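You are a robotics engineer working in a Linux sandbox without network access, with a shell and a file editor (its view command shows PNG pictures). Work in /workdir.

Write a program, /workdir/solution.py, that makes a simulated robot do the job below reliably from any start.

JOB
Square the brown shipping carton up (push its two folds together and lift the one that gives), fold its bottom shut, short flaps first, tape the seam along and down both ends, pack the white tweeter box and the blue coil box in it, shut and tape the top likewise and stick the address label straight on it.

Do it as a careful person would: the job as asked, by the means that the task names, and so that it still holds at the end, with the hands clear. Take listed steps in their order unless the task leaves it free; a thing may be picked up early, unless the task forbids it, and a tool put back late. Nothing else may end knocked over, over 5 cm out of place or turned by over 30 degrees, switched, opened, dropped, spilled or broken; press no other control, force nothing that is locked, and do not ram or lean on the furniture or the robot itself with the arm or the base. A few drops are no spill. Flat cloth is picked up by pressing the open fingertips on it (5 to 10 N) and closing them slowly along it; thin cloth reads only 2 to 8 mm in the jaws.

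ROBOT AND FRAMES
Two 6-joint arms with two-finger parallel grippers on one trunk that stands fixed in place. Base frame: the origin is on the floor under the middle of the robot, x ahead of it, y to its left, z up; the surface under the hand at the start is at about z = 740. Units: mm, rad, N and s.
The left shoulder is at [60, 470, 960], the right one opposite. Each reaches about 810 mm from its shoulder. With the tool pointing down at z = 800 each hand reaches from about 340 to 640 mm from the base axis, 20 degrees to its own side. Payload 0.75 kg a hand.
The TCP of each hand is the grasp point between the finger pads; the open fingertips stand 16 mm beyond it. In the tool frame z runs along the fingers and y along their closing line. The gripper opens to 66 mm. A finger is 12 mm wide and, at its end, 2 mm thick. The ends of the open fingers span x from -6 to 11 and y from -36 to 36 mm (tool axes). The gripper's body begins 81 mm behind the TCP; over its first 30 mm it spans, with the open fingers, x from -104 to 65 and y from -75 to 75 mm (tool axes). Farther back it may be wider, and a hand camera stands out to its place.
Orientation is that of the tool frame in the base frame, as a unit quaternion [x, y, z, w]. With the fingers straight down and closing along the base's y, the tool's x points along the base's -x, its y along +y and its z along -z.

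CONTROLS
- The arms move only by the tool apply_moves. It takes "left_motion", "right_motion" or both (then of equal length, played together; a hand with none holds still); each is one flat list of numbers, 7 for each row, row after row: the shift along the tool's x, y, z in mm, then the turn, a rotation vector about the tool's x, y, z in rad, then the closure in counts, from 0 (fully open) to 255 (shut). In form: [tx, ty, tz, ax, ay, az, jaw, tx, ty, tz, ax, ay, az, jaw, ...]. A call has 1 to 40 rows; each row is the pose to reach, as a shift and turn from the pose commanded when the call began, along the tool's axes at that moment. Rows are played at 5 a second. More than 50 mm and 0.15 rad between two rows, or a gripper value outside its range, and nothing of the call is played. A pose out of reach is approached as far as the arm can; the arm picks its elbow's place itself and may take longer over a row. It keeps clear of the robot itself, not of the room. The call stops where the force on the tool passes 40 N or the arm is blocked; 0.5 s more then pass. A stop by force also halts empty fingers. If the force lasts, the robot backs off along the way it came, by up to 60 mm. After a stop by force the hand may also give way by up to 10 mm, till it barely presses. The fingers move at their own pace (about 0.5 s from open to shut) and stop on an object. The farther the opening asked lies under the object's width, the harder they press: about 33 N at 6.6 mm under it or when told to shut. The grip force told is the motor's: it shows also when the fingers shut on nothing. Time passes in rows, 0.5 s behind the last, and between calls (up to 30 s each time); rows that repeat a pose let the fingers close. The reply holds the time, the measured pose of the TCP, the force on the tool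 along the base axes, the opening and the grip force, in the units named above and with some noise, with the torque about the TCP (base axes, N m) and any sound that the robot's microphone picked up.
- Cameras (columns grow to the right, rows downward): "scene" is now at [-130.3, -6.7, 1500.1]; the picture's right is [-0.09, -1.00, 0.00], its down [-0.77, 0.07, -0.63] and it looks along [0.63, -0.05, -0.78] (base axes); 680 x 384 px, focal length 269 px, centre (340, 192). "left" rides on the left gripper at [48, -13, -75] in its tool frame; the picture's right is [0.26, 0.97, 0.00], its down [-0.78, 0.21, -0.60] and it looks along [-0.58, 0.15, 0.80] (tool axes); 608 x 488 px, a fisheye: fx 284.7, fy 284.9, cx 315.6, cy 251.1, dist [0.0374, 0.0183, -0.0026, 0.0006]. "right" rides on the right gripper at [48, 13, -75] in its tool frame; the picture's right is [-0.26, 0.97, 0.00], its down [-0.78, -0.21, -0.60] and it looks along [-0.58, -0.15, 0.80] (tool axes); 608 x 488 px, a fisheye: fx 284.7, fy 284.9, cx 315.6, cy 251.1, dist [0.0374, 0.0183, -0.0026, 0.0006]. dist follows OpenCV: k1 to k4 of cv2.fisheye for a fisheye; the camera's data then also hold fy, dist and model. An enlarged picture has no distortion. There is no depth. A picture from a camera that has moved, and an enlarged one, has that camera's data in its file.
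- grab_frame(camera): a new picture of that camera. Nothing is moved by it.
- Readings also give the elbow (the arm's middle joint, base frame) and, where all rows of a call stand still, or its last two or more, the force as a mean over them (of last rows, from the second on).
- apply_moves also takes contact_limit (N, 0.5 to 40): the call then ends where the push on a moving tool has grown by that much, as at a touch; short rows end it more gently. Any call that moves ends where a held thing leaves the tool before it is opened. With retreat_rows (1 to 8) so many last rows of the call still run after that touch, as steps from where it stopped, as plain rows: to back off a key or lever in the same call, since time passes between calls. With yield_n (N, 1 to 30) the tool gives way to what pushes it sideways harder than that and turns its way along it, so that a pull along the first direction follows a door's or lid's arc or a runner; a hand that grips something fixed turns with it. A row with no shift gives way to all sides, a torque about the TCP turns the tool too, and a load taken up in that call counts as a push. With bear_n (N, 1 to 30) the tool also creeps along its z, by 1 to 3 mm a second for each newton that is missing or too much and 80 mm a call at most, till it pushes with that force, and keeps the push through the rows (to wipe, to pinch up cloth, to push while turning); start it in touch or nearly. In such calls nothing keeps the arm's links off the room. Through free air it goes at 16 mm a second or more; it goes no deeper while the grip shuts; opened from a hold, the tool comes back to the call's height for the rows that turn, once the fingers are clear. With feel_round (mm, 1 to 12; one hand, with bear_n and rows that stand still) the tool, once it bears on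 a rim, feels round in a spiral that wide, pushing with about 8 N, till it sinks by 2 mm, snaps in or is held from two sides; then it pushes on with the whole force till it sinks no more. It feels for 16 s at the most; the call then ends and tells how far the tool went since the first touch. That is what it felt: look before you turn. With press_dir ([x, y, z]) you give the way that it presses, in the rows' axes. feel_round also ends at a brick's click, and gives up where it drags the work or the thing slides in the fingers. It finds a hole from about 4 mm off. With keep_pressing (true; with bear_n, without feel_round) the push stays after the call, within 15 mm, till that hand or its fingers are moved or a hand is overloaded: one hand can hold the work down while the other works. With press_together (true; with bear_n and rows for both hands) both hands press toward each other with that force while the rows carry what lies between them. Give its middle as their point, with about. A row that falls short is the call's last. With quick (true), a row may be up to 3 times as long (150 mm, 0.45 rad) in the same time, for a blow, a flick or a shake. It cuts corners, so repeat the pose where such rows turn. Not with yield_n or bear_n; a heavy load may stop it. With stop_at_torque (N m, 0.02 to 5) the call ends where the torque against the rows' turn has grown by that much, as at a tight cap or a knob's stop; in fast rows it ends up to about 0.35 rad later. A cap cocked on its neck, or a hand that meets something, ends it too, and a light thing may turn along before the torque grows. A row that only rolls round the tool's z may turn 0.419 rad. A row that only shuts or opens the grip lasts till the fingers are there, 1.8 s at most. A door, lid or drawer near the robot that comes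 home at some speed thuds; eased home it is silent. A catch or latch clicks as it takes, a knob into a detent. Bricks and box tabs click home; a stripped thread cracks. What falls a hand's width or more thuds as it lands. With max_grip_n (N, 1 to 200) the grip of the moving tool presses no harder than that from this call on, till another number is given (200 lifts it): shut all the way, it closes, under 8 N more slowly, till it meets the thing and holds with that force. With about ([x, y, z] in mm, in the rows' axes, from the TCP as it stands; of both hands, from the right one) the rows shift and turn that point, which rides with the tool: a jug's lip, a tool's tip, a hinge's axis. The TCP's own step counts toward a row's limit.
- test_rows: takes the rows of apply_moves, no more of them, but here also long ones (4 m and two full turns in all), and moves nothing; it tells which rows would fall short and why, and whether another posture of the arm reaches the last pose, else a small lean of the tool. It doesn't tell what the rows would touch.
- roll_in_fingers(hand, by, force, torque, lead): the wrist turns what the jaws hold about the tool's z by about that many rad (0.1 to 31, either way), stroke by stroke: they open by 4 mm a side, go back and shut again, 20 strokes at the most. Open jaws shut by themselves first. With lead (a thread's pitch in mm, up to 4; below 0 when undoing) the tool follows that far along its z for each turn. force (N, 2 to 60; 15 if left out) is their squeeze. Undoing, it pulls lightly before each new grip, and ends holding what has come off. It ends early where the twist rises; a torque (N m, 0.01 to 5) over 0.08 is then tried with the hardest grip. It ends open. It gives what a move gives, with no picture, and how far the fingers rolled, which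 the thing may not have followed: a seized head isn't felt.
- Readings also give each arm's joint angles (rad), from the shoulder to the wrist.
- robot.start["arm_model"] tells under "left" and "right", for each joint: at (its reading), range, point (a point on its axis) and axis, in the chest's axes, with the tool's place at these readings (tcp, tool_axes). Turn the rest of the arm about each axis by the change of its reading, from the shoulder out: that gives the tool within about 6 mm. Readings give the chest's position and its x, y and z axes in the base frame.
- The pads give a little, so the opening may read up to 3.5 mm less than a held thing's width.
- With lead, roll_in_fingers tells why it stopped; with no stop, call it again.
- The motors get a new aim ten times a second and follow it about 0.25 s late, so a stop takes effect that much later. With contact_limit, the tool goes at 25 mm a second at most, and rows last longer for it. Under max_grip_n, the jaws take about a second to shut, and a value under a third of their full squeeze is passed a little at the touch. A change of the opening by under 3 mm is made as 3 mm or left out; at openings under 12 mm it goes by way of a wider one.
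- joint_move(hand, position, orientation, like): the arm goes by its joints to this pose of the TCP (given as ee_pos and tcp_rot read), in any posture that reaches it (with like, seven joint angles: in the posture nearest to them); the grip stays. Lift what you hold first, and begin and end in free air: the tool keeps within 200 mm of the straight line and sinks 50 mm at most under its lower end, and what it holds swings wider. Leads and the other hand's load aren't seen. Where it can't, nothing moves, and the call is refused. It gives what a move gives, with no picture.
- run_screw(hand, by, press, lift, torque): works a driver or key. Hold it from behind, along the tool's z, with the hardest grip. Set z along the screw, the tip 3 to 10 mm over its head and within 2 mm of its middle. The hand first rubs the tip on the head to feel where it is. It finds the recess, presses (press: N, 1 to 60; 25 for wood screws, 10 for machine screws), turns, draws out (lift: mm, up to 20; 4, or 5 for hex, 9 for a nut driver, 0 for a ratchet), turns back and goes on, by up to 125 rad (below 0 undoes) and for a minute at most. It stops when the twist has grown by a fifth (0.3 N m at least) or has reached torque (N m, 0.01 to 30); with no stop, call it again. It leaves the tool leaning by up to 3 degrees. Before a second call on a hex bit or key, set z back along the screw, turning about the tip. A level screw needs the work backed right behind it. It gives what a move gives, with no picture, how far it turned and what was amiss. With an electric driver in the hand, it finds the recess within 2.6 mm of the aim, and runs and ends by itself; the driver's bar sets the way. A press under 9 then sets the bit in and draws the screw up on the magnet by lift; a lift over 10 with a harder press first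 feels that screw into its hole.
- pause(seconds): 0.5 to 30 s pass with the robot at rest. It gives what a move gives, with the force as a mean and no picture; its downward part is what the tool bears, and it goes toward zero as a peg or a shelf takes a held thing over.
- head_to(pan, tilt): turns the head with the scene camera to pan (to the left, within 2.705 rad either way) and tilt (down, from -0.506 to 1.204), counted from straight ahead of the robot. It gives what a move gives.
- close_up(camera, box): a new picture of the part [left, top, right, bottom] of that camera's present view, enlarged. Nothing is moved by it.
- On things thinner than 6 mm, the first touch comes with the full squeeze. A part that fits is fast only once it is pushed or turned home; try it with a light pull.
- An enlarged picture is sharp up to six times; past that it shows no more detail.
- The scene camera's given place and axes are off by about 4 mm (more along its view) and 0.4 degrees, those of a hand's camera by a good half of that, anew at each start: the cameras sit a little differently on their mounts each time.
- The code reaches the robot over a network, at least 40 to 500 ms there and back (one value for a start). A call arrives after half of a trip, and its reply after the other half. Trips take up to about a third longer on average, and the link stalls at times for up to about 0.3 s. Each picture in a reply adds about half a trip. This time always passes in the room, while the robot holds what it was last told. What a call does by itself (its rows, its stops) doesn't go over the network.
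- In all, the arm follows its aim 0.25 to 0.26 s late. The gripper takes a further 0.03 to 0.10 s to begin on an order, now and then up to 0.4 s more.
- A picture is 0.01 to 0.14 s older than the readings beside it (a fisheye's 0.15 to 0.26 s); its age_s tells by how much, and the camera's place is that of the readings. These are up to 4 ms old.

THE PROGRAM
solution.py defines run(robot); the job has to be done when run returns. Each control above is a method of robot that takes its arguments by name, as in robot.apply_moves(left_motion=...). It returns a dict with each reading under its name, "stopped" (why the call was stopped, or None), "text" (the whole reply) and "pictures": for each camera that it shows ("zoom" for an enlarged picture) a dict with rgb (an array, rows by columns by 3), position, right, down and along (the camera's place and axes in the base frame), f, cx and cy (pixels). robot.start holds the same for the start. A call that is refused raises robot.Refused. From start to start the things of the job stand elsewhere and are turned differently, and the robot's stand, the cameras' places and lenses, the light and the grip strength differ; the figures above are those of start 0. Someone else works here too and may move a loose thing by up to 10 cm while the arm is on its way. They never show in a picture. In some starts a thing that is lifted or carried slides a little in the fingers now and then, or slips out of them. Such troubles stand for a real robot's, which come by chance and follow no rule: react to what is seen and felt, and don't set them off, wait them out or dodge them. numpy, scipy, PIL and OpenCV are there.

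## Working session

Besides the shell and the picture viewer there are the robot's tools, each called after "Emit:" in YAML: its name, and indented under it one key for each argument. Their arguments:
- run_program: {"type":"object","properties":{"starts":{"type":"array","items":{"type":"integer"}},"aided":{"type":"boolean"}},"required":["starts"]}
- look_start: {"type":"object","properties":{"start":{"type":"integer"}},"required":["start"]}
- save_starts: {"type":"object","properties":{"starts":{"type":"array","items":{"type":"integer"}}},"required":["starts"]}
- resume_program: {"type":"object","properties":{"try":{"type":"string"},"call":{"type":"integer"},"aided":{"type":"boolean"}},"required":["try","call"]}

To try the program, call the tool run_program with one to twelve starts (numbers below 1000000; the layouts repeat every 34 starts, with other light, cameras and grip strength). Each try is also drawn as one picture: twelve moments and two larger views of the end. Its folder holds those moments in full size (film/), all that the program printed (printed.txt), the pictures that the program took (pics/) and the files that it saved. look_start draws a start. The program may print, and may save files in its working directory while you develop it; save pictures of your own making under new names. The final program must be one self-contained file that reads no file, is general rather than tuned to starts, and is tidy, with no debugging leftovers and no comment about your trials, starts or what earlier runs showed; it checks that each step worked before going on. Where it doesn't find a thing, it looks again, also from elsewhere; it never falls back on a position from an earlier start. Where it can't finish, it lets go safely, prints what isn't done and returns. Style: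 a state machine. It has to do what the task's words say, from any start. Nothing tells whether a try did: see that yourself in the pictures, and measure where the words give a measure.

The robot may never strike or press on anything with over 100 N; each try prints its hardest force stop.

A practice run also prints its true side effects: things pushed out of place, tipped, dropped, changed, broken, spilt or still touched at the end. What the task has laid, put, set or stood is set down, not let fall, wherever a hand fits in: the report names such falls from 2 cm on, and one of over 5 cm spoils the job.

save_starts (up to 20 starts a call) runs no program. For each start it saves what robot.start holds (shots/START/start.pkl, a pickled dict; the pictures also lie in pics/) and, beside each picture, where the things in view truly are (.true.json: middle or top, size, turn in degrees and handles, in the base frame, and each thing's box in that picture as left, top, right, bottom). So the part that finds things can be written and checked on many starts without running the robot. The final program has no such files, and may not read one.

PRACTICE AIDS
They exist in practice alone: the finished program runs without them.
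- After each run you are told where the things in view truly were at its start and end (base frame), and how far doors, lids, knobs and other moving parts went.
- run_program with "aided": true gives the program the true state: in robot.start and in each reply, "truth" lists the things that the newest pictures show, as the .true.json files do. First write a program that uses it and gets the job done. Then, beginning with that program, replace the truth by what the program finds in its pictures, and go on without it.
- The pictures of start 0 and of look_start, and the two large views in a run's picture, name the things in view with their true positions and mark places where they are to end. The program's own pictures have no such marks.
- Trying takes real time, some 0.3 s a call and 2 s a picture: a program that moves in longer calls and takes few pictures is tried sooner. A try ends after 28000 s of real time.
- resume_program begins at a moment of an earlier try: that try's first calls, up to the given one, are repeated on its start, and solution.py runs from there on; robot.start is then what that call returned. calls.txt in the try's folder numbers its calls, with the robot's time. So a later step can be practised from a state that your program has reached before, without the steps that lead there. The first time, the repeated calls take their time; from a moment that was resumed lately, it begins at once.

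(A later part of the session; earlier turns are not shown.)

```bash
cd /workdir; cat src/f_plans.py src/g_planner.py
```

```text
# ---------------------------------------------------------------- plans
# A plan gives each hand its poses, the first of them in free air. A carton's u points to the right.

def part(plan, first, last=None):
    return {hand: poses[first:last] for hand, poses in plan.items()}


def offset(plan, shifts):
    return {hand: [shifted(pose, shifts.get(hand, 0)) for pose in poses] for hand, poses in plan.items()}


def drawn_back(pose):
    return shifted(pose, Z * 20 - pose.axes[:, 2] * 40)


def rim_plan(start, goal, tilt, roll):
    """The left hand takes the tray by its left rim and slides it to the goal."""
    side = 90 * round((90 - start[2]) / 90)

    def grip(values, up, gap):
        out = heading(values[2] + side) * (TRAY[side % 180 // 90] / 2 - 4)
        return put(at(values, TABLE + up) + out, tool(values[2] + side + 180, tilt, roll), gap)

    return {LEFT: [grip(start, 90, 17), grip(start, 25, 17), grip(start, 12, 17), grip(goal, 12, 0), grip(goal, 90, 17)]}


def drag_plan(hand, start, goal, point, toward, tilt, roll):
    """Shut fingertips press on a point of the flat carton and slide it; they go on a little for what they trail."""
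    path = [Frame(start + (goal - start) * share)(*point) for share in np.linspace(0, 1, 7)]
    path.append(path[-1] + (path[-1] - path[-2]) * 9 / max(norm(path[-1] - path[-2]), 2))
    stations = [(path[0], 90), (path[0], 22), *((place, 12) for place in path), (path[-1], 90)]
    return {hand: [put(place + Z * up, tool(toward, tilt, roll), 0) for place, up in stations]}


def opened(flat, shear):
    """The values of the lying tube that the flat carton opens into."""
    return vec(*Frame(flat)(-75)[:2], flat[2], shear)


def fold_pad(frame, along, up):
    """The open right hand, with the edge of its outer pad at this point of the lying carton's midline."""
    return put(frame(along, 0, up), turn(frame.v, 14) @ tool(frame.yaw + 90), OPEN, vec(0, -33, 16))


def on_arc(frame, shear, push, up=0.0):
    """The pad at the rising fold, pushing toward the other one."""
    return fold_pad(frame, LENGTH / 2 + 2 + WIDTH * cos(shear) - push, 3 + WIDTH * sin(shear) + up)


def square_plan(lying, swing, tilt):
    """The left fingertips come down behind the left fold, and the right pad beside the right one, to raise it."""
    frame, shear = Frame(lying), lying[3]
    axes, slide = flush(frame.yaw + swing, tilt, frame.u), np.clip(frame.yaw + 63, -20, 20) / 2
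    return {LEFT: [put(frame(-LENGTH / 2 - back, slide, up), axes, 0) for back, up in ((25, 90), (9, 9), (7, 0), (7, 0))],
            RIGHT: [on_arc(frame, shear, -8, 87), on_arc(frame, shear, -8, 6), on_arc(frame, 60, 5), on_arc(frame, 132, 3)]}


def raise_plan(lying, goal, on_flaps, swing, tilt):
    """The right hand takes the lying tube by its upper long flap, turns that end up, and stands it at the goal."""
    start, end = Frame(lying), Frame(goal)

    def pinch(across, up, gap):
        return put(start(WIDTH * cos(lying[3]) / 2, across, WIDTH + 3 + up), tool(start.yaw + 90, tilt, -90) @ turn(Y, swing), gap)

    def hang(up, lean):
        return put(end(0, WIDTH / 2, wall_middle(on_flaps) - TABLE + 88 + up), tool(end.yaw + 90, lean, -90) @ turn(Y, swing), 0)

    held, high = pinch(-92, 22, 0), hang(75 if on_flaps else 110, -8)
    lifted = shifted(held, Z * (high.place[2] - held.place[2]) * 0.75)
    return {RIGHT: [pinch(-135, 70, OPEN), pinch(-143, 0, OPEN), pinch(-88, 0, OPEN), held,
                    between(lifted, high, 0.3), high, hang(40, -5), hang(0, -5), hang(90, 0)]}


def short_flap_plan(carton, on_flaps, tilt):
    """Each hand's inner finger folds a short flap in; then the fingers close over flap and wall to crease it."""
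    frame, hinge = Frame(carton), wall_middle(on_flaps) - TABLE + SHORT_HINGE
    stations = [(-25, 120, OPEN), (-16, 56, OPEN)]
    stations += [(54 * sin(a) - 2 * cos(a), 54 * cos(a) + 2 * sin(a), OPEN) for a in (*range(0, 121, 15), 130)]
    stations += [(26, -36, 30), (16, -36, 20), (42, -30, OPEN), (50, 10, OPEN), (45, 110, OPEN)]
    plan = {}
    for hand, side, lean in ((LEFT, -1, tilt), (RIGHT, 1, 12)):
        axes = turn(frame.u, 12) @ tool(frame.yaw + 90 + 90 * side, lean, 90 * side)
        inner = -np.sign(axes[:, 1] @ frame.u) * side
        plan[hand] = [put(frame(side * (LENGTH / 2 - inward), 15, hinge + up), axes, gap, TIP + Y * inner * gap / 2)
                      for inward, up, gap in stations]
    return plan


def hold_pose(carton, on_flaps, up, along=-78.0, across=0.0, gap=60):
    """The left hand over the long flaps."""
    frame = Frame(carton)
    return put(frame(along, across, wall_middle(on_flaps) - TABLE + LONG_HINGE + up), tool(frame.yaw, 40, 180), gap)


def long_flap_plan(carton, on_flaps):
    """The left hand folds the near long flap and the right hand the far one, opposite each other."""
    frame, hinge = Frame(carton), wall_middle(on_flaps) - TABLE + LONG_HINGE
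    stations = [(118, 115), (118, 58), (84, 58), (62, 56), (42, 50), (28, 34), (22, 15), (24, 0)]
    return {LEFT: [hold_pose(carton, on_flaps, up, -48, -min(across, 106), 0) for across, up in stations],
            RIGHT: [put(frame(-62, across, hinge + up), tool(frame.yaw + 180, 30, 180), 0) for across, up in stations]}


def carry_plan(start, goal, up, lean, swing, roll):
    """Both hands' shut tips squeeze the standing carton and slide it from start to goal. The tools lean off their
    walls, and swing by so much at most toward an easy azimuth."""
    side = 90 * round((-72 - (start[2] + goal[2]) / 2) / 90)
    stations = [(start, 195, 24), (start, up, 14)]
    stations += [(start + (goal - start) * gone, up, 0) for gone in np.linspace(0, 1, 7)]
    stations += [(goal, up, 16), (goal, 195, 24)]
    plan = {LEFT: [], RIGHT: []}
    for values, height, gap in stations:
        for hand, inward, easy in ((LEFT, values[2] + side, -75), (RIGHT, values[2] + side + 180, 120)):
            point = at(values, TABLE + height) - heading(inward) * ((WIDTH if side % 180 else LENGTH) / 2 + CARD + gap)
            swung = np.clip(wrap(easy - inward), -swing, swing)
            axes = flush(inward + swung, np.degrees(np.arcsin(sin(lean) / cos(swung))), heading(inward))
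            plan[hand].append(put(point, axes @ turn(Z, roll), 0))
    return plan


def tip_plan(carton, lying, lean, first, roll):
    """Both hands squeeze the short walls near the robot, and lay the carton over on its far wall. The tools turn
    along about its length, from the angle `first`."""
    start, end = Frame(carton), Frame(lying)
    top = wall_middle(True) - TABLE

    def pair(angle, gap, up):
        share = angle / 90
        foot = start(0, WIDTH / 2 + 1) * (1 - share) + end(0, -top) * share
        frame = Frame([*foot[:2], start.yaw + (end.yaw - start.yaw) * share])
        across, height = -137 * cos(angle) + (top + 6) * sin(angle), 137 * sin(angle) + (top + 6) * cos(angle)
        return {hand: put(frame(side * (LENGTH / 2 + CARD + gap), across, height + up),
                          turn(frame.u, first - min(angle, 60)) @ tool(frame.yaw + 90 + 90 * side, lean, roll), 0)
                for hand, side in ((LEFT, -1), (RIGHT, 1))}

    poses = [pair(0, 24, 70), pair(0, 14, 0), pair(0, 0, 0), *(pair(a, 0, 9) for a in (5, 15, 30, 45, 60, 75)),
             pair(90, 0, -3), pair(90, 16, -3), pair(90, 24, 60)]
    return {hand: [both[hand] for both in poses] for hand in HANDS}


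def gun_plan(values, roll=0, draw=None):
    """The right hand takes the gun by its handle and raises it, drawing its roller along the table, till it hangs in line."""
    frame, draw = Frame(values), draw or np.clip(norm(values[:2] - SHOULDER[RIGHT][:2]) - 280, 30, 170)
    arc = [Pose(frame(245 - 245 * cos(rise) + 28 * sin(rise) - draw * min(rise / 40, 1), 0, 245 * sin(rise) + 28 * cos(rise)),
                tool(frame.yaw, tilt, roll), 0) for rise, tilt in ((0, 0), (15, 0), (30, 5), (40, 20), (48, 41), (62, 28), (76, 13))]
    return {RIGHT: [shifted(arc[0], Z * 90, OPEN), shifted(arc[0], 0, OPEN), *arc[1:], shifted(arc[-1], Z * 40),
                    Pose(vec(430, -560, 1130), tool(frame.yaw, 10, roll), 0)]}


def topple_plan(edge, way, swing, tilt):
    """The shut right fingertips tip the upright gun over this edge; they rise along its side as they push."""
    arc = [(88 * sin(angle) - 50 * cos(angle), 88 * cos(angle) + 65 * sin(angle)) for angle in (0, 15, 30, 45)]
    return {RIGHT: [put(edge + way * along + Z * up, tool(azimuth(way) + swing, tilt), 0)
                    for along, up in ((-80, 200), (-80, 80), *arc, (15, 200))]}


def roller_plan(carton, on_flaps, held, stations):
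    """The right hand with the gun; each station: the roller's place along the seam and over the top, the gun's lean."""
    frame, poses = Frame(carton), []
    for along, up, lean in stations:
        x = -Z * cos(lean) - frame.u * sin(lean)
        axes = np.stack([x, np.cross(frame.v, x), frame.v], 1) @ held.axes.T
        poses.append(put(frame(along, 0, wall_middle(on_flaps) - TABLE + LONG_HINGE + 1.5 + up), axes, 0, held.place))
    return {RIGHT: poses}


def pack_plan(name, values, carton, floor, tilt, side):
    """The right hand takes a box across its width, and sets it down in the middle of the carton."""
    frame, grip = Frame(carton), BOXES[name][2] - 20
    take, leave = tool(values[2] + side, tilt), tool(frame.yaw + 90, tilt)
    over = wall_middle(False) + LONG_HINGE + FLAP + grip + 32
    away = at(values, TABLE) - frame.middle
    beside = frame.middle + unit(away) * min(norm(away), 220)
    return {RIGHT: [*(put(at(values, TRAY_FLOOR + grip + up), take, gap) for up, gap in ((75, OPEN), (0, OPEN), (60, 0))),
                    put(at(beside, over), take, 0),
                    *(put(at(frame(0, 20), z), leave, 0) for z in (over, floor + grip + 20, floor + grip - 3))]}


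def peel_plan(values, swing, roll, tilt):
    """The left hand pinches the label's free end and lifts it off the feeder."""
    frame = Frame(values)
    stations = [(-20, 90, 30), (-24, 12, 30), (0, 0, 30), (0, 0, 0), (-5, 20, 0), (-10, 60, 0), (-30, 140, 0)]
    return {LEFT: [put(frame(along - 43, 0, FEEDER_TOP - TABLE + up), tool(frame.yaw + swing, tilt, roll), gap)
                   for along, up, gap in stations]}


def pinched(swing, roll):
    """The label's middle and axes in the tool's axes, as that pinch takes it."""
    axes = turn(Y, -swing * roll / 90) @ np.stack([Z, X, Y], 1)
    return Pose(TIP + axes[:, 0] * 43, axes)


def label_spot(carton):
    return vec(*Frame(carton)(0, -22)[:2], carton[2])


def lay_plan(spot, held, roll, tilt):
    """The left hand lays the label down straight, from its far end on, lets go and draws back."""
    frame, top = Frame(spot), wall_middle(False) - TABLE + LONG_HINGE + 2
    axes = tool(frame.yaw, tilt, roll) @ turn(Y, np.degrees(np.arctan(held.axes[2, 1] / held.axes[0, 1])))
    stations = [(-15, 100, 0), (-15, 75, 0), (-27, 50, 0), (-37, 30, 0), (-41, 15, 0), (-43, 7, 0),
                (-43, 9, 10), (-52, 10, 10), (-65, 12, 10), (-80, 25, 10), (-90, 70, 10)]
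    pinched = TIP + X * (held.place - held.axes[:, 0] * 43)[0]
    return {LEFT: [put(frame(along, 0, top + up), axes, gap, pinched) for along, up, gap in stations]}


def view_pose(carton, on_flaps):
    """The right hand's camera looks along the carton's top, and at its right end."""
    frame = Frame(carton)
    return put(frame(215, 0, wall_middle(on_flaps) - TABLE + LONG_HINGE + 75), tool(frame.yaw + 180, 5), OPEN)


def dab_pose(spot, along, up):
    """The half open right fingertips over the label."""
    frame = Frame(spot)
    return put(frame(along, 0, wall_middle(False) - TABLE + LONG_HINGE + 2 + up), tool(frame.yaw + 180, 25, 180), 46)


# ---------------------------------------------------------------- choosing spots and postures

IN_LINE = Pose(vec(4, -37, 242), np.stack([Z, Y, -X], 1))     # the roller and the gun's axes, in the tool's axes
ROLLER_WAY = [(80, 60, 35), (-20, 45, 25), (-20, 30, 22), (-20, -3, 22), (124, -3, 22), (132, 25, 45), (145, 0, 80),
              (138, -13, 80), (105, -13, 80), (105, -32, 80), (105, 25, 80), (150, 35, 70), (235, 10, 35)]


def grid(*ranges):
    return [vec(*values) for values in itertools.product(*ranges)]


def nearest(spots, values):
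    return sorted(spots, key=lambda spot: apart(spot, values))


FLAP_PINCHES = [(0, 50), (12, 50), (24, 50), (33, 45)]
PRESS_POINTS = grid((-155, -80, 0, 80, 155), (-95, 0, 95))
FLAT_SPOTS = grid(range(350, 480, 20), range(-400, -230, 30), [0])
WORK_SPOTS = nearest(grid(range(312, 400, 12), range(-220, -130, 10), (-85, -92, -99)), vec(345, -185, -92))
LABEL_SPOTS = nearest(grid(range(330, 380, 15), (-160, -180, -200), (-100, -90, -80, -70)), WORK_SPOTS[0])
TURNING_SPOTS = grid((335, 360, 385), (-190, -220, -250), [0])


def body(carton):
    """The standing carton as one solid."""
    return placed(carton, TABLE, [((0, 0, 90), block(LENGTH + 2 * CARD, WIDTH + 2 * CARD, 180), None)])


class Planner:
    """Chooses where the work is done and how the hands are held. Ratings count degrees, or steps of 2 mm."""

    def __init__(self, scene):
        self.scene = scene

    def spare(self, plan, *but):
        """The least room along a plan: for the joints, and between the hands and all but the named things."""
        points = np.vstack([hull(pose) for poses in plan.values() for pose in filled(poses)])
        return min(ease(plan), clearance(points, self.scene.obstacles(*but)) / 2)

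    def free(self, solids, *but):
        """The room between these solids and the robot, or all but the named things."""
        others, points = self.scene.obstacles(*but), skeleton(solids)
        return min(clearance(points, [*others, ROBOT_BODY]), clearance(skeleton(others), solids)) / 2

    def suit(self, planner, options, *but):
        """The plan in which each hand has the option that suits it; with its rating."""
        plans = [planner(*option) for option in options]
        rated = {hand: best((plan[hand] for plan in plans), lambda poses: self.spare({hand: poses}, *but)) for hand in plans[0]}
        return min(rating for rating, _ in rated.values()), {hand: poses for hand, (_, poses) in rated.items()}

    def sliding(self, start, goal):
        options = itertools.product((15, 22), (90, -90))
        return self.suit(functools.partial(rim_plan, start, goal), options, PARTS_TRAY, *BOXES)

    def dragging(self, start, goal):
        """The right hand slides the flat carton; to turn it, both hands press on it as far apart as they can."""
        def pressing(hand, points):
            options = itertools.product(points, (-60, -85) if hand == LEFT else (80,), (35, 43), (90, -90))
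            plans = (drag_plan(hand, start, goal, *option) for option in options)
            return best(plans, lambda plan: self.spare(plan, CARTON), 5)

        if abs(goal[2] - start[2]) < 5:
            return pressing(RIGHT, [vec(0, 0)])
        frames = [Frame(start + (goal - start) * share) for share in (0, 0.33, 0.66, 1)]
        points = [point for point in PRESS_POINTS if min(frame(*point)[0] for frame in frames) > max(self.scene.front + 15, 255)]
        near = min(points, key=lambda point: max(norm(frame(*point) - SHOULDER[LEFT]) for frame in frames), default=vec(0, 0))
        left = pressing(LEFT, [near])
        if left[0] < 0:
            return left
        right = pressing(RIGHT, sorted((point for point in points if 170 < norm(point - near) < 320), key=lambda point: -norm(point - near)))
        return min(left[0], right[0]), {**left[1], **(right[1] or {})}

    def squaring(self, lying):
        return self.suit(functools.partial(square_plan, lying), itertools.product((0, 20, 35), (41, 35)), CARTON)

    def raising(self, lying, goal, on_flaps):
        return self.suit(functools.partial(raise_plan, lying, goal, on_flaps), FLAP_PINCHES, CARTON)

    def short_flaps(self, carton, on_flaps):
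        return self.suit(functools.partial(short_flap_plan, carton, on_flaps), [(28,), (35,)], CARTON)

    def long_flaps(self, carton, on_flaps):
        return self.suit(functools.partial(long_flap_plan, carton, on_flaps), [()], CARTON)

    def carrying(self, start, goal, on_flaps):
        options = itertools.product((33, 44), (0, 30), (0, 180))
        return self.suit(functools.partial(carry_plan, start, goal, 120 if on_flaps else 85), options, CARTON)

    def tipping(self, carton, lying):
        options = itertools.product((33, 38), (45, 30, 15, 5), (90, -90))
        return self.suit(functools.partial(tip_plan, carton, lying), options, CARTON)

    def arming(self, values):
        return self.suit(functools.partial(gun_plan, values), [()], TAPE_GUN)

    def fetching(self, values, roll):
        """The way to take up the gun wherever it lies."""
        return self.suit(functools.partial(gun_plan, values, roll), [(None,), (110,), (180,), (250,), (320,), (30,)], TAPE_GUN)

    def toppling(self, values):
        """The way to tip the upright gun over: onto its plate, if it can be taken up from there."""
        frame, solids = Frame(values), resting_gun(values)

        def plan(side):
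            fall, edge = turn(frame.u, 90 * side), at(solids[0].place, TABLE) - frame.v * side * 24
            tape, handle, *rest = (solid._replace(place=edge + fall @ (solid.place - edge), axes=fall @ solid.axes) for solid in solids)
            fetch = max(self.fetching(at(handle.place, azimuth(handle.axes[:, 0])), roll)[0] for roll in (0, 180))
            options = [(0, 35), (35, 40), (-35, 40), (0, 20), (70, 35), (-70, 35), (0, 0), (180, 0)]
            rating, push = self.suit(functools.partial(topple_plan, edge, -frame.v * side), options, TAPE_GUN)
            landing = min(self.free([tape, handle, *rest], TAPE_GUN) + 10, (tape.place[0] - self.scene.front) / 2)
            return min(rating, landing, max(fetch, 0.5)), push

        return best(map(plan, (1, -1)), lambda rated: rated[0], 4)[1]

    def packing(self, name, values, carton, floor):
        options = itertools.product((20, 15), (90, -90))
        return self.suit(functools.partial(pack_plan, name, values, carton, floor), options, CARTON, PARTS_TRAY, *BOXES)

    def peeling(self, values, swing, roll):
        return self.suit(functools.partial(peel_plan, values, swing, roll), [(55,), (47,), (40,)], FEEDER)

    def stands(self, carton):
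        """The room for the standing carton; it may overhang the table a little."""
        return min(self.free(body(carton), CARTON), (carton[0] - self.scene.front - 35) / 2)

    def tray_room(self, start, goal):
        def ratings():
            extent = skeleton(tray(goal))
            yield min(self.scene.left + 45 - extent[:, 1].max(), extent[:, 0].min() - self.scene.front + 45) / 2
            for share in (1, 0.66, 0.33):
                yield self.free(tray(start + (goal - start) * share), PARTS_TRAY, *BOXES) * 2
            yield self.sliding(start, goal)[0]

        return least(ratings())

    def tray_away(self, start):
        """The spot farthest to the left that the tray can be slid to."""
        far = 15 - skeleton(tray(start))[:, 1].min()
        spots = [start + vec(x, y, 0) for y in np.arange(far, 20, -12) for x in (0, -20)]
        rating, spot = best(spots, lambda goal: self.tray_room(start, goal), 6)
        return spot if rating > 0 else start

    def pinch_room(self, lying):
        return best(FLAP_PINCHES, lambda pinch: ease(part(raise_plan(lying, lying, True, *pinch), 0, 4)))[0]

    def flat_room(self, flat):
        """The room to square the flat carton at this spot, and to take it up from there. The left arm is a firm stop
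        only along its reach."""
        def ratings():
            yield 31 - abs(flat[2] - azimuth(Frame(flat)(-FLAT_LENGTH / 2) - SHOULDER[LEFT]))
            yield (flat[0] - self.scene.front - 70) / 2
            yield self.free(flat_carton(flat), CARTON)
            yield self.free(lying_carton(opened(flat, 134)), CARTON)
            yield self.pinch_room(opened(flat, 90))
            yield self.squaring(opened(flat, 0))[0]

        return least(ratings())

    def flat_spot(self, flat):
        spots = grid(range(330, 480, 20), range(-420, -260, 20), (-88, -80, -72, -64, flat[2]))
        return choose(nearest(spots, flat), self.flat_room, 'square the carton')

    def work_room(self, carton, on_flaps):
        """The room to fold and tape the carton at this spot."""
        def ratings():
            yield 30 - abs(carton[2] + 90)
            yield self.stands(carton)
            yield self.long_flaps(carton, on_flaps)[0]
            yield self.short_flaps(carton, on_flaps)[0]
            for pivot in (turn(Y, -2), turn(Y, 13)):
                yield ease(roller_plan(carton, on_flaps, Pose(pivot @ IN_LINE.place, pivot @ IN_LINE.axes), ROLLER_WAY))

        return least(ratings())

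    def standing_spot(self, lying, on_flaps):
        """Where the lying carton is stood: at the next work's spot, or as near to that as the hand carries it."""
        wanted = vec(max(345, self.scene.front + 60), -290, -90)
        if on_flaps:
            wanted = choose(WORK_SPOTS, lambda spot: self.work_room(spot, True), 'fold and tape the carton')
        spots = [wanted] + nearest(grid(range(325, 400, 20), range(-290, -170, 20), [-90]), wanted)
        return choose(spots, lambda spot: least((self.stands(spot), self.raising(lying, spot, on_flaps)[0])), 'stand the carton up', 3)

    def stroke(self, start, goal, spots, model, planner):
        """Where the carton's next move ends: at the goal, else turned as far as can be, at a spot to go on from."""
        def ratings(begin, end):
            yield (end[0] - self.scene.front - 35) / 2
            for share in (1, 0.75, 0.5, 0.25):
                yield self.free(model(begin + (end - begin) * share), CARTON) * 2 + leeway
            yield planner(begin, end)[0]

        def rating(end):
            rated = least(ratings(start, end))
            if rated < 0 or end is goal:
                return rated + 2 * (rated > 0)
            onward = goal if abs(goal[2] - end[2]) < 1 else end + Z * np.clip(goal[2] - end[2], -30, 30)
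            return min(rated, max(least(ratings(end - Z * way * 3, onward)), 0.1))

        turning, leeway = abs(goal[2] - start[2]), max(0, 6 - self.free(model(start), CARTON) * 2)
        way = np.sign(goal[2] - start[2])
        ends = [at(spot, start[2] + way * angle) for angle in (*np.arange(min(turning, 100), 0, -10), 0) for spot in nearest(spots, goal)]
        return choose([goal] * int(turning < 95) + [end for end in ends if apart(end, start) > 20], rating, 'move the carton', 3)

    def lying_spot(self, carton):
        """Where the carton is laid over, to be taken up by its other end; with that spot's rating."""
        def ratings(lying):
            yield (lying[0] - self.scene.front - 105) / 2
            yield self.free(lying_carton(lying, True), CARTON)
            yield self.pinch_room(lying)
            yield self.tipping(carton, lying)[0]

        spots = nearest(grid(range(340, 460, 20), range(-240, -150, 20), (-90, -100)), carton + X * 60)
        return best((np.r_[spot, 90] for spot in spots[:25]), lambda spot: least(ratings(spot)), 4)

    def laying(self, spot, held, roll):
        return best((lay_plan(spot, held, roll, tilt) for tilt in (49, 54, 43)), ease, 2)

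    def labelling(self, carton, pinches):
        """The pinch with room to lay the label on the carton, even if it turns in the fingers; with its rating."""
        def ratings(swing, roll):
            for slip in (-4, 4, -13, 13):
                rating = self.laying(label_spot(carton), pinched(swing + slip, roll), roll)[0] + 3
                yield rating if abs(slip) < 5 else max(rating, 0.5)

        return best(pinches, lambda pinch: least(ratings(*pinch)), 4)

    def pinches(self, feeder):
        """The straightest ways, as swing and roll, to take the label."""
        pinches = itertools.product((0, -10, 10, -20, -30), (90, -90))
        return list(itertools.islice((pinch for pinch in pinches if self.peeling(feeder, *pinch)[0] > 3), 4))

    def tray_near(self, start, carton):
        """The nearest spot for the tray at which the right hand can take the boxes that are left."""
        def ratings(goal):
            for name in set(BOXES) & set(self.scene.things):
                rating, plan = self.packing(name, self.scene.things[name].values + goal - start, carton, TABLE)
                yield min(rating, clearance(np.vstack([hull(pose) for pose in filled(plan[RIGHT][:4])]), body(carton)) / 2)
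            if goal is not start:
                yield self.tray_room(start, goal)

        spots = nearest([start + vec(x, y, 0) for y in range(-240, 100, 15) for x in (0, -20, -40)], start)
        return choose([start, *spots], lambda goal: least(ratings(goal)) + 3 * (goal is start), 'take the boxes', 5)
```

```bash
cd /workdir; cat src/d_rig.py src/e_scene.py
```

```text
# ---------------------------------------------------------------- the robot

SCENE = 'scene'
SHOULDER_LIFT = np.eye(6)[1]


class Stopped(Trouble):
    """The robot ended a move early."""


def corrected(picture, errors):
    """The picture with its camera's true place. Errors: six joint offsets, then the mount's shift and turn."""
    read = true = Pose(np.zeros(3), np.eye(3))
    if picture['camera'] in HANDS:
        read, true = (forward(picture['camera'], picture['joints'] + offsets) for offsets in (0, errors[:6]))
    place, axes = picture['given']
    right, down, along = (true.axes @ matrix(errors[9:]) @ read.axes.T @ axes).T
    return {**picture, 'position': true.place + true.axes @ (read.axes.T @ (place - read.place) + errors[6:9]),
            'right': right, 'down': down, 'along': along}


class Arm:
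    """One arm: the pose wanted (aim), the pose sent for it, and where the hand has got to."""

    def __init__(self, hand, reply):
        self.hand, self.errors = hand, np.zeros(12)
        self.play = vec((0.12, 1.1, 0.38, 0.1, 0.2, 0.18), (0, -0.5, -0.1, 0, -0.1, 0))     # friction and sag
        self.read(reply)
        self.restart(OPEN)

    def read(self, reply):
        self.joints = np.delete(reply[self.hand + '_joint angles'], 2)
        self.gap = reply[self.hand + '_finger_gap']
        self.reading = vec(*reply[self.hand + '_ee_pos']), vec(*reply[self.hand + '_tcp_rot'])

    def restart(self, gap):
        """After a stop the robot counts its rows from where the hand is."""
        self.aim, self.sent = self.pose._replace(gap=gap), forward(self.hand, self.joints)
        self.slack, self.trim = np.zeros(6), np.zeros((2, 6))

    def recalibrate(self, errors):
        self.aim = forward(self.hand, inverse(self.hand, self.aim) + (errors - self.errors)[:6])._replace(gap=self.aim.gap)
        self.errors = errors

    @property
    def pose(self):
        return forward(self.hand, self.joints + self.errors[:6])

    @property
    def tip(self):
        return self.pose.place + self.pose.axes @ TIP

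    @property
    def lag(self):
        return self.pose.place - self.aim.place

    @property
    def holds(self):
        return self.aim.gap == 0 and self.gap > 1.5

    def command(self, pose):
        """Takes a new aim, and gives the pose to send for it: one that leads by the joints' friction and sag."""
        q = inverse(self.hand, pose)
        travel = np.degrees(q - inverse(self.hand, self.aim))
        self.aim, self.slack = pose, np.clip(self.slack + np.clip(travel / 0.12, -1.2, 1.2), -1, 1)
        far = (norm(wrist(self.hand, pose)[:2]) - 450) / 100
        friction, sag = self.play + self.trim + np.outer((0.2, -0.3), SHOULDER_LIFT) * far
        lead = np.radians(self.slack * friction + sag)
        return forward(self.hand, q + lead - self.errors[:6])._replace(gap=pose.gap)

    def shortfall(self):
        """The friction and the sag that would explain what the hand, at rest in free air, misses its aim by."""
        miss = np.clip(np.degrees(inverse(self.hand, self.aim) - self.joints - self.errors[:6]), -1, 1)
        return vec(self.slack, np.ones(6)) * miss * (np.abs(self.slack) > 0.9), miss


class Rig:
    """The robot's controls, in the base frame and calibrated."""

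    def __init__(self, robot):
        self.robot = robot
        self.arms = {hand: Arm(hand, robot.start) for hand in HANDS}
        self.head_errors, self.view = np.zeros(12), None

    def call(self, control, **arguments):
        try:
            reply = getattr(self.robot, control)(**arguments)
        except self.robot.Refused as refusal:
            raise Trouble(f'{control} was refused: {refusal}') from None
        if 'left_joint angles' in reply:
            for arm in self.arms.values():
                arm.read(reply)
        return reply

    def take_over(self, hand):
        """A small move by the joints makes the robot count its rows from where the hand is."""
        place, rotation = self.arms[hand].reading
        place = place + Z * 10 + unit(at(SHOULDER[hand] - place, 0)) * 30
        self.call('joint_move', hand=hand, position=place.tolist(), orientation=rotation.tolist())
        self.arms[hand].restart(self.arms[hand].aim.gap)

    def wait(self, seconds):
        for part in np.diff(np.linspace(0, seconds, int(np.ceil(seconds / 30)) + 1)):
            self.call('pause', seconds=float(part))

    def move(self, plan, step=12.0, angle=0.1, rest=2, **options):
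        """Takes each hand of the plan through its poses, in time with the other, and rests there for some rows."""
        aims = {hand: [self.arms[hand].aim] for hand in plan}
        for goals in zip(*plan.values()):
            n = max(steps(aims[hand][-1], goal, step, angle) for hand, goal in zip(plan, goals))
            for path, goal in zip(aims.values(), goals):
                start = path[-1]
                goal = goal._replace(gap=start.gap) if goal.gap is None else goal
                path += [between(start, goal, k / n) for k in range(1, n + 1)]
        for hand, path in aims.items():
            limit = min(room(hand, path[0]), 0) - 3
            check(all(room(hand, pose) > limit for pose in path[1:]), f'the {hand} hand cannot follow its path')
        rows = {hand: [self.arms[hand].sent] for hand in plan}
        for poses in list(zip(*aims.values()))[1:]:
            goals = [self.arms[hand].command(pose) for hand, pose in zip(plan, poses)]
            n = max(steps(path[-1], goal, 48, 0.145) for path, goal in zip(rows.values(), goals))
            for path, goal in zip(rows.values(), goals):
                path += [between(path[-1], goal, k / n) for k in range(1, n + 1)]
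        rows = {hand: path[1:] + path[-1:] * rest for hand, path in rows.items()}
        for first in range(0, len(rows[hand]), 40):
            self.send({hand: path[first:first + 40] for hand, path in rows.items()}, options)

    def send(self, rows, options):
        motions = {}
        for hand, path in rows.items():
            place, axes, _ = self.arms[hand].sent
            motions[hand + '_motion'] = [float(x) for pose in path for x in (
                *(axes.T @ (pose.place - place)), *rotvec(axes.T @ pose.axes), round(255 * (1 - pose.gap / OPEN)))]
        reply = self.call('apply_moves', **motions, **options)
        short = re.search(r'(\w+) hand out of reach.*?row (\d+)(?:.*?short by ([\d.]+) mm)?', reply['text'])
        for hand, arm in self.arms.items():
            if reply['stopped'] or short and hand in rows:
                arm.restart(rows[hand][-1].gap if hand in rows else arm.aim.gap)
        if reply['stopped']:
            raise Stopped(reply['stopped'])
        for hand, path in rows.items():
            self.arms[hand].sent = path[int(short[2]) - 1 if short else -1]
        if short:       # the robot counts its next rows from as far as the arm could go
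            arm = self.arms[short[1]]
            arm.sent = shifted(arm.sent, -unit(wrist(arm.hand, arm.sent)) * float(short[3] or 0))
            raise Stopped(short[0])

    def carry(self, hand, poses, **options):
        """Takes a hand that holds something through the poses; after a stop it goes on from where it is."""
        arm, path = self.arms[hand], filled([self.arms[hand].aim, *poses])[1:]
        for _ in range(2):
            with contextlib.suppress(Stopped):
                return self.move({hand: poses}, **options)
            check(arm.holds, f'the {hand} hand has lost what it held')
            poses = path[np.argmin([norm(pose.place - arm.aim.place) for pose in path]):]
        self.move({hand: poses}, **options)

    def shift(self, hand, by, gap=None, **options):
        self.move({hand: [shifted(self.arms[hand].aim, by, gap)]}, **options)

    def grip(self, hand, gap, force=200):
        """Opens or shuts the fingers, and gives the opening that they have come to."""
        self.shift(hand, 0, gap, rest=7, max_grip_n=force)
        return self.arms[hand].gap

    def settle(self, *hands):
        for _ in range(3):
            off = [self.arms[hand] for hand in hands if norm(self.arms[hand].lag) > 1.5]
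            if not off:
                break
            for arm in off:
                change, miss = arm.shortfall()
                arm.trim += 0.4 * change
                arm.slack = np.where(np.abs(miss) > 0.12, np.sign(miss), arm.slack)
            self.move({arm.hand: [arm.aim] for arm in off})

    def advance(self, hand, way, distance, lag=4.0, step=3.0, stall=0.6, against=None):
        """Moves a hand along the way till it stalls, missing that share of each step, and has fallen behind by `lag`;
        gives how far, or None. What a hand that it presses against gives way counts too."""
        def behind():
            return ((self.arms[against].lag if against else 0) - self.arms[hand].lag) @ way

        if way[2] < -0.9:       # near its shoulder an arm is much stiffer upward
            give = (norm((self.arms[hand].tip - SHOULDER[hand])[:2]) / 450) ** 2 / 2.5
            step, lag = min(step, 10 * give), min(lag, 17 * give)
        free = behind() + step
        for gone in np.arange(step, distance + step, step):
            before = behind()
            self.shift(hand, way * step, rest=1)
            if behind() - before < stall * step:
                free = behind()
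            if behind() - free > lag:
                return gone
        return None

    def turn_head(self, pan, tilt):
        self.call('head_to', pan=pan, tilt=tilt)
        self.view = self.look(SCENE)

    def look(self, camera, points=None):
        """A calibrated picture; the scene camera zooms in on the points."""
        if points is None or camera != SCENE:
            picture = self.call('grab_frame', camera=camera)['pictures'][camera]
        else:
            pixels, size = project(self.view, points), vec(*self.view['rgb'].shape[1::-1])
            half = size / 2 * np.clip((np.ptp(pixels, axis=0) + 24) / size, 1 / 5, 1).max()
            middle = np.clip((pixels.min(0) + pixels.max(0)) / 2, half, size - half)
            box = [int(round(x)) for x in (*(middle - half), *(middle + half))]
            picture = self.call('close_up', camera=camera, box=box)['pictures']['zoom']
        axes = np.stack([picture['right'], picture['down'], picture['along']], 1)
        picture = {**picture, 'camera': camera, 'given': (vec(*picture['position']), axes), 'maps': {}}
        if camera == SCENE:
            return corrected(picture, self.head_errors)
        return corrected({**picture, 'joints': self.arms[camera].joints}, self.arms[camera].errors)


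# ---------------------------------------------------------------- the scene

CARTON, PARTS_TRAY, TAPE_GUN, FEEDER, STUCK_LABEL = 'carton', 'tray', 'tape gun', 'label feeder', 'label'
WORKPLACE = vec(440, -280, TABLE)
TABLE_TOP = Solid(WORKPLACE - Z * 50, np.eye(3), block(1000, 1400, 100), None)
ROBOT_BODY = Solid(PLATFORM - vec(300, 0, 30), np.eye(3), block(600, 1200, 60), None)
PARK = {LEFT: Pose(vec(240, 230, 1040), tool(-50), OPEN), RIGHT: Pose(vec(300, -740, 1060), tool(0), OPEN)}
OVERHEAD = {LEFT: Pose(vec(310, -40, 1020), tool(-60, 50, 180), OPEN), RIGHT: Pose(vec(380, -400, 1060), tool(20, 45, 180), OPEN)}
# Place, azimuth, tilt and roll of varied postures in which the hand cameras see the table.
POSTURES = {LEFT: [(250, 70, 940, -80, 40, 0), (360, 40, 950, -120, 40, 0), (290, 60, 920, -40, 40, 180),
                   (340, -30, 920, 10, 20, 180), (310, -30, 920, 0, 40, 0), (270, -120, 930, -90, 50, 180),
                   (420, -140, 920, -80, 50, 180)],
            RIGHT: [(270, -600, 920, 120, 30, 0), (270, -590, 900, 40, 50, 0), (350, -580, 930, 40, 40, 180),
                    (400, -180, 950, 70, 50, 180), (340, -20, 950, -10, 0, 0), (370, -70, 920, -10, 50, 180),
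                    (290, -180, 920, -20, 50, 180)]}


class Thing:
    """A model, its values as last seen or expected, and how far those beyond x, y and yaw may be off. Only so many
    values are kept from a look; the others stay as expected."""

    def __init__(self, model, values, spread=(), kept=3):
        self.model, self.values, self.spread, self.kept = model, vec(*values), vec(12, 12, 6, *spread), kept

    def update(self, seen):
        self.values = np.r_[seen[:self.kept], self.values[self.kept:]]

    @property
    def solids(self):
        return self.model(self.values)

    @property
    def corners(self):
        return np.vstack([corners(solid) for solid in self.solids])

    @property
    def place(self):
        return at(self.values, TABLE)

    @property
    def yaw(self):
        return self.values[2]


def taped(picture, line, across):
    """Whether tape covers both sides of a line on the carton: it is of a warmer colour than the card beside it."""
    def warmth(aside):
        return sample(picture, 'warm', project(picture, np.array(line) + across * aside))

    return all((warmth(side * 10) - np.minimum(warmth(-50), warmth(50)) > 0.22).mean() > 0.8 for side in (-1, 1))


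def gripper(pose):
    """The gripper as solids."""
    parts = [((-6, 0, -130), block(68, 152, 116)), ((-78, 0, -112), block(76, 44, 46))]
    for side, pad in ((-1, -pose.gap / 2), (1, pose.gap / 2)):
        parts += [((0, pad + side * 8, -14), block(24, 16, 56)), ((0, pad + side * 17, -56), block(56, 26, 32))]
    return [Solid(pose.place + pose.axes @ vec(*offset), pose.axes, shape, None) for offset, shape in parts]


def raised(hand, pose, z, inward):
    """The pose lifted till its lowest point is at z, and drawn in: by so much, or as far as the arm's reach asks."""
    lift = max(z - hull(pose)[:, 2].min(), 0)
    w = wrist(hand, pose) + Z * lift
    if lift:
        inward = max(inward, norm(w[:2]) - np.sqrt(582 ** 2 - w[2] ** 2))
    return shifted(pose, Z * lift - unit(at(w, 0)) * inward)


def route(hand, start, goal, obstacles):
    """Poses from start to goal: up as far as needed, across by the joints, and down."""
    best = (-np.inf, None)
    ends = [(pose.place, clearance(hull(pose), obstacles)) for pose in (start, goal)]
    for (out, back), z in itertools.product(((0, 0), (70, 0), (0, 70)), (0, 830, 870, 910, 950, 990, 1030, 1070)):
        a, b = raised(hand, start, z, out), raised(hand, goal._replace(gap=start.gap), z, back)
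        qa, qb = inverse(hand, a), inverse(hand, b)
        n = int(np.abs((qb - qa) * vec(2.5, 2.5, 2, 1, 1, 1)).max() / 0.11) + 1
        path = [between(start, a, k / 4) for k in range(1, 4) if norm(a.place - start.place) > 1]
        path += [forward(hand, qa + (qb - qa) * k / n)._replace(gap=start.gap) for k in range(n + 1)]
        path += [between(b, goal, k / 4) for k in range(1, 5)]
        spare = min(min(clearance(hull(pose), obstacles) - min(28, *(c + 0.2 * norm(pose.place - p) for p, c in ends)),
                        room(hand, pose) * 5) for pose in path)
        best = max(best, (spare, path), key=lambda rated: rated[0])
        if spare > -3:
            break
    check(best[0] > -14, f'there is no free way for the {hand} hand')
    return best[1]


class Scene:
    """The things on the table, the looks that find them, and the hands' ways between them."""

    def __init__(self, rig):
        self.rig, self.things = rig, {}
        self.front, self.left, self.back = 220.0, 180.0, 590.0
        self.free_hands = HANDS

    def solids(self, *but):
        return [solid for name, thing in self.things.items() if name not in but for solid in thing.solids]

    def obstacles(self, *but):
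        """The things, and what stands behind the work."""
        return self.solids(*but) + [Solid(vec(self.back + 100, -340, 880), np.eye(3), block(200, 460, 280), None)]

    def travel(self, hand, goal, **options):
        """Takes a hand through free air to the goal; after a stop it goes on slowly."""
        arm, other = self.rig.arms[hand], self.rig.arms[HANDS[hand == LEFT]]
        for step in (40, 15, 15):
            arm.trim[:] = 0
            path = route(hand, arm.aim, goal, [TABLE_TOP, *self.obstacles(), *gripper(other.aim)])
            with contextlib.suppress(Stopped):
                self.rig.move({hand: path}, step, 0.13, **options)
                if norm(arm.lag) < 15:
                    arm.play += arm.shortfall()[0] * [[0.08], [0.2]]
                    return
                self.rig.take_over(hand)
        raise Trouble(f'the {hand} hand is held up on its way')

    def park(self, *hands):
        for hand in hands:
            arm = self.rig.arms[hand]
            if norm(arm.aim.place - PARK[hand].place) > 1:
                self.travel(hand, PARK[hand]._replace(gap=arm.aim.gap))

    def table_edge(self):
        """The strip where the table's front edge shows; it may be as brown as the card."""
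        return Solid(vec(self.front - 21, WORKPLACE[1], TABLE - 1), np.eye(3), block(48, 1400, 1), 'card')

    def in_front(self, thing):
        """What may hide the thing, or be taken for it."""
        return ([ROBOT_BODY, self.table_edge()] + [solid for other in self.things.values() if other is not thing for solid in other.solids]
                + [solid for arm in self.rig.arms.values() for solid in gripper(arm.pose._replace(gap=arm.gap))])

    def match(self, thing, pictures, reach, turns):
        """The thing's best fit: at its last place, or where its colours show near there."""
        others, guesses = self.in_front(thing), [thing.values]
        if reach:
            guesses.append(search(pictures[0], thing.model, thing.values, reach, turns, others))
        fits = [fit(lambda values: (thing.model(values), pictures), guess, thing.spread, others) for guess in guesses]
        return max(fits, key=lambda found: found.count * found.share)

    def glance(self, name, *cameras, reach=110):
        """Looks at a thing with the hands where they are; tells whether it was seen."""
        thing = self.things[name]
        found = self.match(thing, [self.rig.look(camera, thing.corners) for camera in cameras], reach, range(-30, 31, 6))
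        if found.sure:
            thing.update(found.values)
        return found.sure

    def locate(self, name):
        """Finds a thing with empty hands: where it was, else with the hands out of the way, else anywhere."""
        if not self.glance(name, SCENE):
            self.park(*self.free_hands)
            self.seek(name, self.things[name], 88)
        return self.things[name]

    def tell(self, name, things, reach, turns):
        """Which of these is the way that a thing rests, near its last place; gives its number."""
        picture, self.things[name] = self.rig.look(SCENE), things[0]
        others, ratings = self.in_front(things[0]), []
        for thing in things:
            self.things[name] = thing
            thing.values = search(picture, thing.model, thing.values, reach, range(-turns, turns + 1, 8), others)
            found = self.match(thing, [self.rig.look(SCENE, thing.corners)], 30, range(-8, 9, 4))
            thing.update(found.values)
            ratings.append(found.share ** 2 * found.count * found.sure)
        self.things[name] = things[np.argmax(ratings)]
        check(max(ratings), f'the {name} cannot be found')
        return np.argmax(ratings)

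    def measure(self, hand, held, solids_at):
        """Where a held thing is from the pose that the hand aims at, as the scene camera and the right one see it."""
        aim, errors = self.rig.arms[hand].aim, self.rig.arms[RIGHT].errors

        def moved(values):
            return Pose(values[:3] + matrix(values[3:6]) @ held.place, matrix(values[3:6]) @ held.axes)

        def solids(values):
            return solids_at(aim.place + aim.axes @ moved(values).place, aim.axes @ moved(values).axes)

        def model(values):
            return solids(values), [far, corrected(near, errors + np.pad(values[6:], (0, 7)))]

        far, near = self.rig.look(SCENE, skeleton(solids(np.zeros(6)))), self.rig.look(RIGHT)
        fits = (fit(model, np.eye(11)[4] * pivot, [8, 8, 8, 0.12, 0.12, 0.004] + [0.006] * 5, self.in_front(None), (40, 25, 14, 8, 5, 4))
                for pivot in (0, 0.2, -0.2, 0.4))
        found = best(fits, lambda found: found.share, 0.5)[1]
        check(found.share > 0.3 and found.count >= 20, f'the {hand} hand has lost what it held')
        return moved(found.values)

    def reach_for(self, name, planner):
        """Takes the hands to the start of the plan for a thing, and follows the thing if it is moved meanwhile."""
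        thing = self.locate(name)
        for _ in range(4):
            plan, before = planner(thing.values), thing.values
            for hand, poses in plan.items():
                self.travel(hand, poses[0], rest=4)
            if not (self.glance(name, SCENE, *plan) or self.glance(name, SCENE)):
                self.park(*self.free_hands)
                self.locate(name)
            elif apart(thing.values, before) < 12:
                return offset(plan, dict.fromkeys(plan, at(thing.values - before, 0)))
        raise Trouble(f'the {name} does not stay in its place')

    def seek(self, name, thing, turns=180):
        """Looks for a thing all over the table: with the scene camera, then from above with the hand cameras."""
        self.things[name], last = thing, thing.values
        for camera in (SCENE, *self.free_hands):
            if camera != SCENE:
                self.travel(camera, OVERHEAD[camera])
            picture = self.rig.look(camera)
            if camera != SCENE:
                self.park(camera)
            for middle, reach in ((last, 160), (WORKPLACE, 480)):
                thing.values = search(picture, thing.model, [*middle[:2], *last[2:]], reach, range(-turns, turns, 8),
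                                      self.in_front(thing))
                if self.glance(name, SCENE, reach=25):
                    return
                thing.values = last
        raise Trouble(f'the {name} cannot be found')

    def survey(self):
        """Finds the job's things and the table's edges."""
        self.seek('blue', Thing(functools.partial(box, 'blue'), (WORKPLACE[0] - 80, 0, 0)))
        self.seek('white', Thing(functools.partial(box, 'white'), self.things['blue'].values))
        self.seek(PARTS_TRAY, Thing(tray, (self.things['blue'].values + self.things['white'].values) / 2))
        self.seek(CARTON, Thing(flat_carton, (*WORKPLACE[:2], 0)))
        self.face_carton()
        self.seek(TAPE_GUN, Thing(resting_gun, self.things[CARTON].place * vec(1, 1, 0) - Y * 320))
        self.seek(FEEDER, Thing(feeder, self.things[PARTS_TRAY].place * vec(1, 1, 0) + X * 150), 80)
        self.find_edges()

    def face_carton(self):
        """The flat carton's outline is the same either way round; the slots between its flaps tell the way."""
        carton = self.things[CARTON]
        picture = self.rig.look(SCENE, carton.corners)
        grid = np.stack(np.meshgrid(np.arange(-60.0, 61), np.r_[-115:-65:4, 65:115:4], [12.0], indexing='ij'), -1)
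        pixels = project(picture, carton.place + grid.reshape(-1, 3) @ turn(Z, carton.yaw).T)
        light = sample(picture, 'light', pixels).reshape(grid.shape[:2]).mean(1)
        if light[85:106].min() - light[70:].mean() < light[15:36].min() - light[:51].mean():
            carton.values[2] += 180
        carton.values[2] = wrap(carton.yaw + 90) - 90

    def find_edges(self):
        """How far the table's top shows toward the robot and to the left, and how far the things reach back."""
        half, cell = 130, 5
        plain = from_above(self.rig.look(SCENE), 'white', WORKPLACE, half, cell) > 0.5
        x, y = (WORKPLACE[:2] + np.arange(-half, half + 1)[:, None] * cell).T
        self.front = x[(x < 400) & (plain[:, (-760 < y) & (y < 60)].mean(1) < 0.15)].max(initial=200) + cell
        self.left = y[(y > 40) & (plain[(self.front < x) & (x < 620)].mean(0) < 0.15)].min(initial=200) - cell
        self.back = max(self.back, self.things[CARTON].corners[:, 0].max())

    def calibrate(self):
        """Fits the things' places, the joints' offsets and the cameras' mounts to pictures from many postures."""
        things, pictures = list(self.things.values()), []
        for hand in HANDS:
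            for posture in POSTURES[hand]:
                self.travel(hand, Pose(vec(*posture[:3]), tool(*posture[3:]), OPEN), rest=6)
                pictures.append(self.rig.look(hand))
            self.park(hand)
        pictures += [self.rig.look(SCENE, self.things[name].corners) for name in (CARTON, PARTS_TRAY, TAPE_GUN, FEEDER)]

        postures = sum(picture['camera'] in HANDS for picture in pictures)
        parts = np.cumsum([36, 3 * len(things)])

        def model(values):
            errors, places, play = np.split(values, parts)
            errors = dict(zip((*HANDS, SCENE), errors.reshape(3, 12)))
            play = np.pad(play.reshape(-1, 5), ((0, len(pictures) - postures), (0, 7)))
            return ([solid for thing, own in zip(things, places.reshape(-1, 3)) for solid in thing.model(own)],
                    [corrected(picture, errors[picture['camera']] + own) for picture, own in zip(pictures, play)])

        arm = np.r_[np.radians([0.7, 0.7, 0.7, 2, 1.5, 2.5]), [2.5] * 3, [0.0045] * 3]
        head = np.r_[[1e-6] * 6, [4] * 3, [0.005] * 3]
        found = fit(model, np.r_[np.zeros(36), np.ravel([thing.values for thing in things]), np.zeros(5 * postures)],
                    np.r_[arm, arm, head, [12, 12, 3] * len(things), [0.002] * 5 * postures], (), (30, 20, 12, 8, 5, 4))
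        check(found.share > 0.6, 'the pictures do not agree')
        for hand, errors in zip(HANDS, found.values[:24].reshape(2, 12)):
            self.rig.arms[hand].recalibrate(errors)
        self.rig.head_errors = found.values[24:36]
        for thing, values in zip(things, found.values[36:parts[1]].reshape(-1, 3)):
            thing.values = values
```

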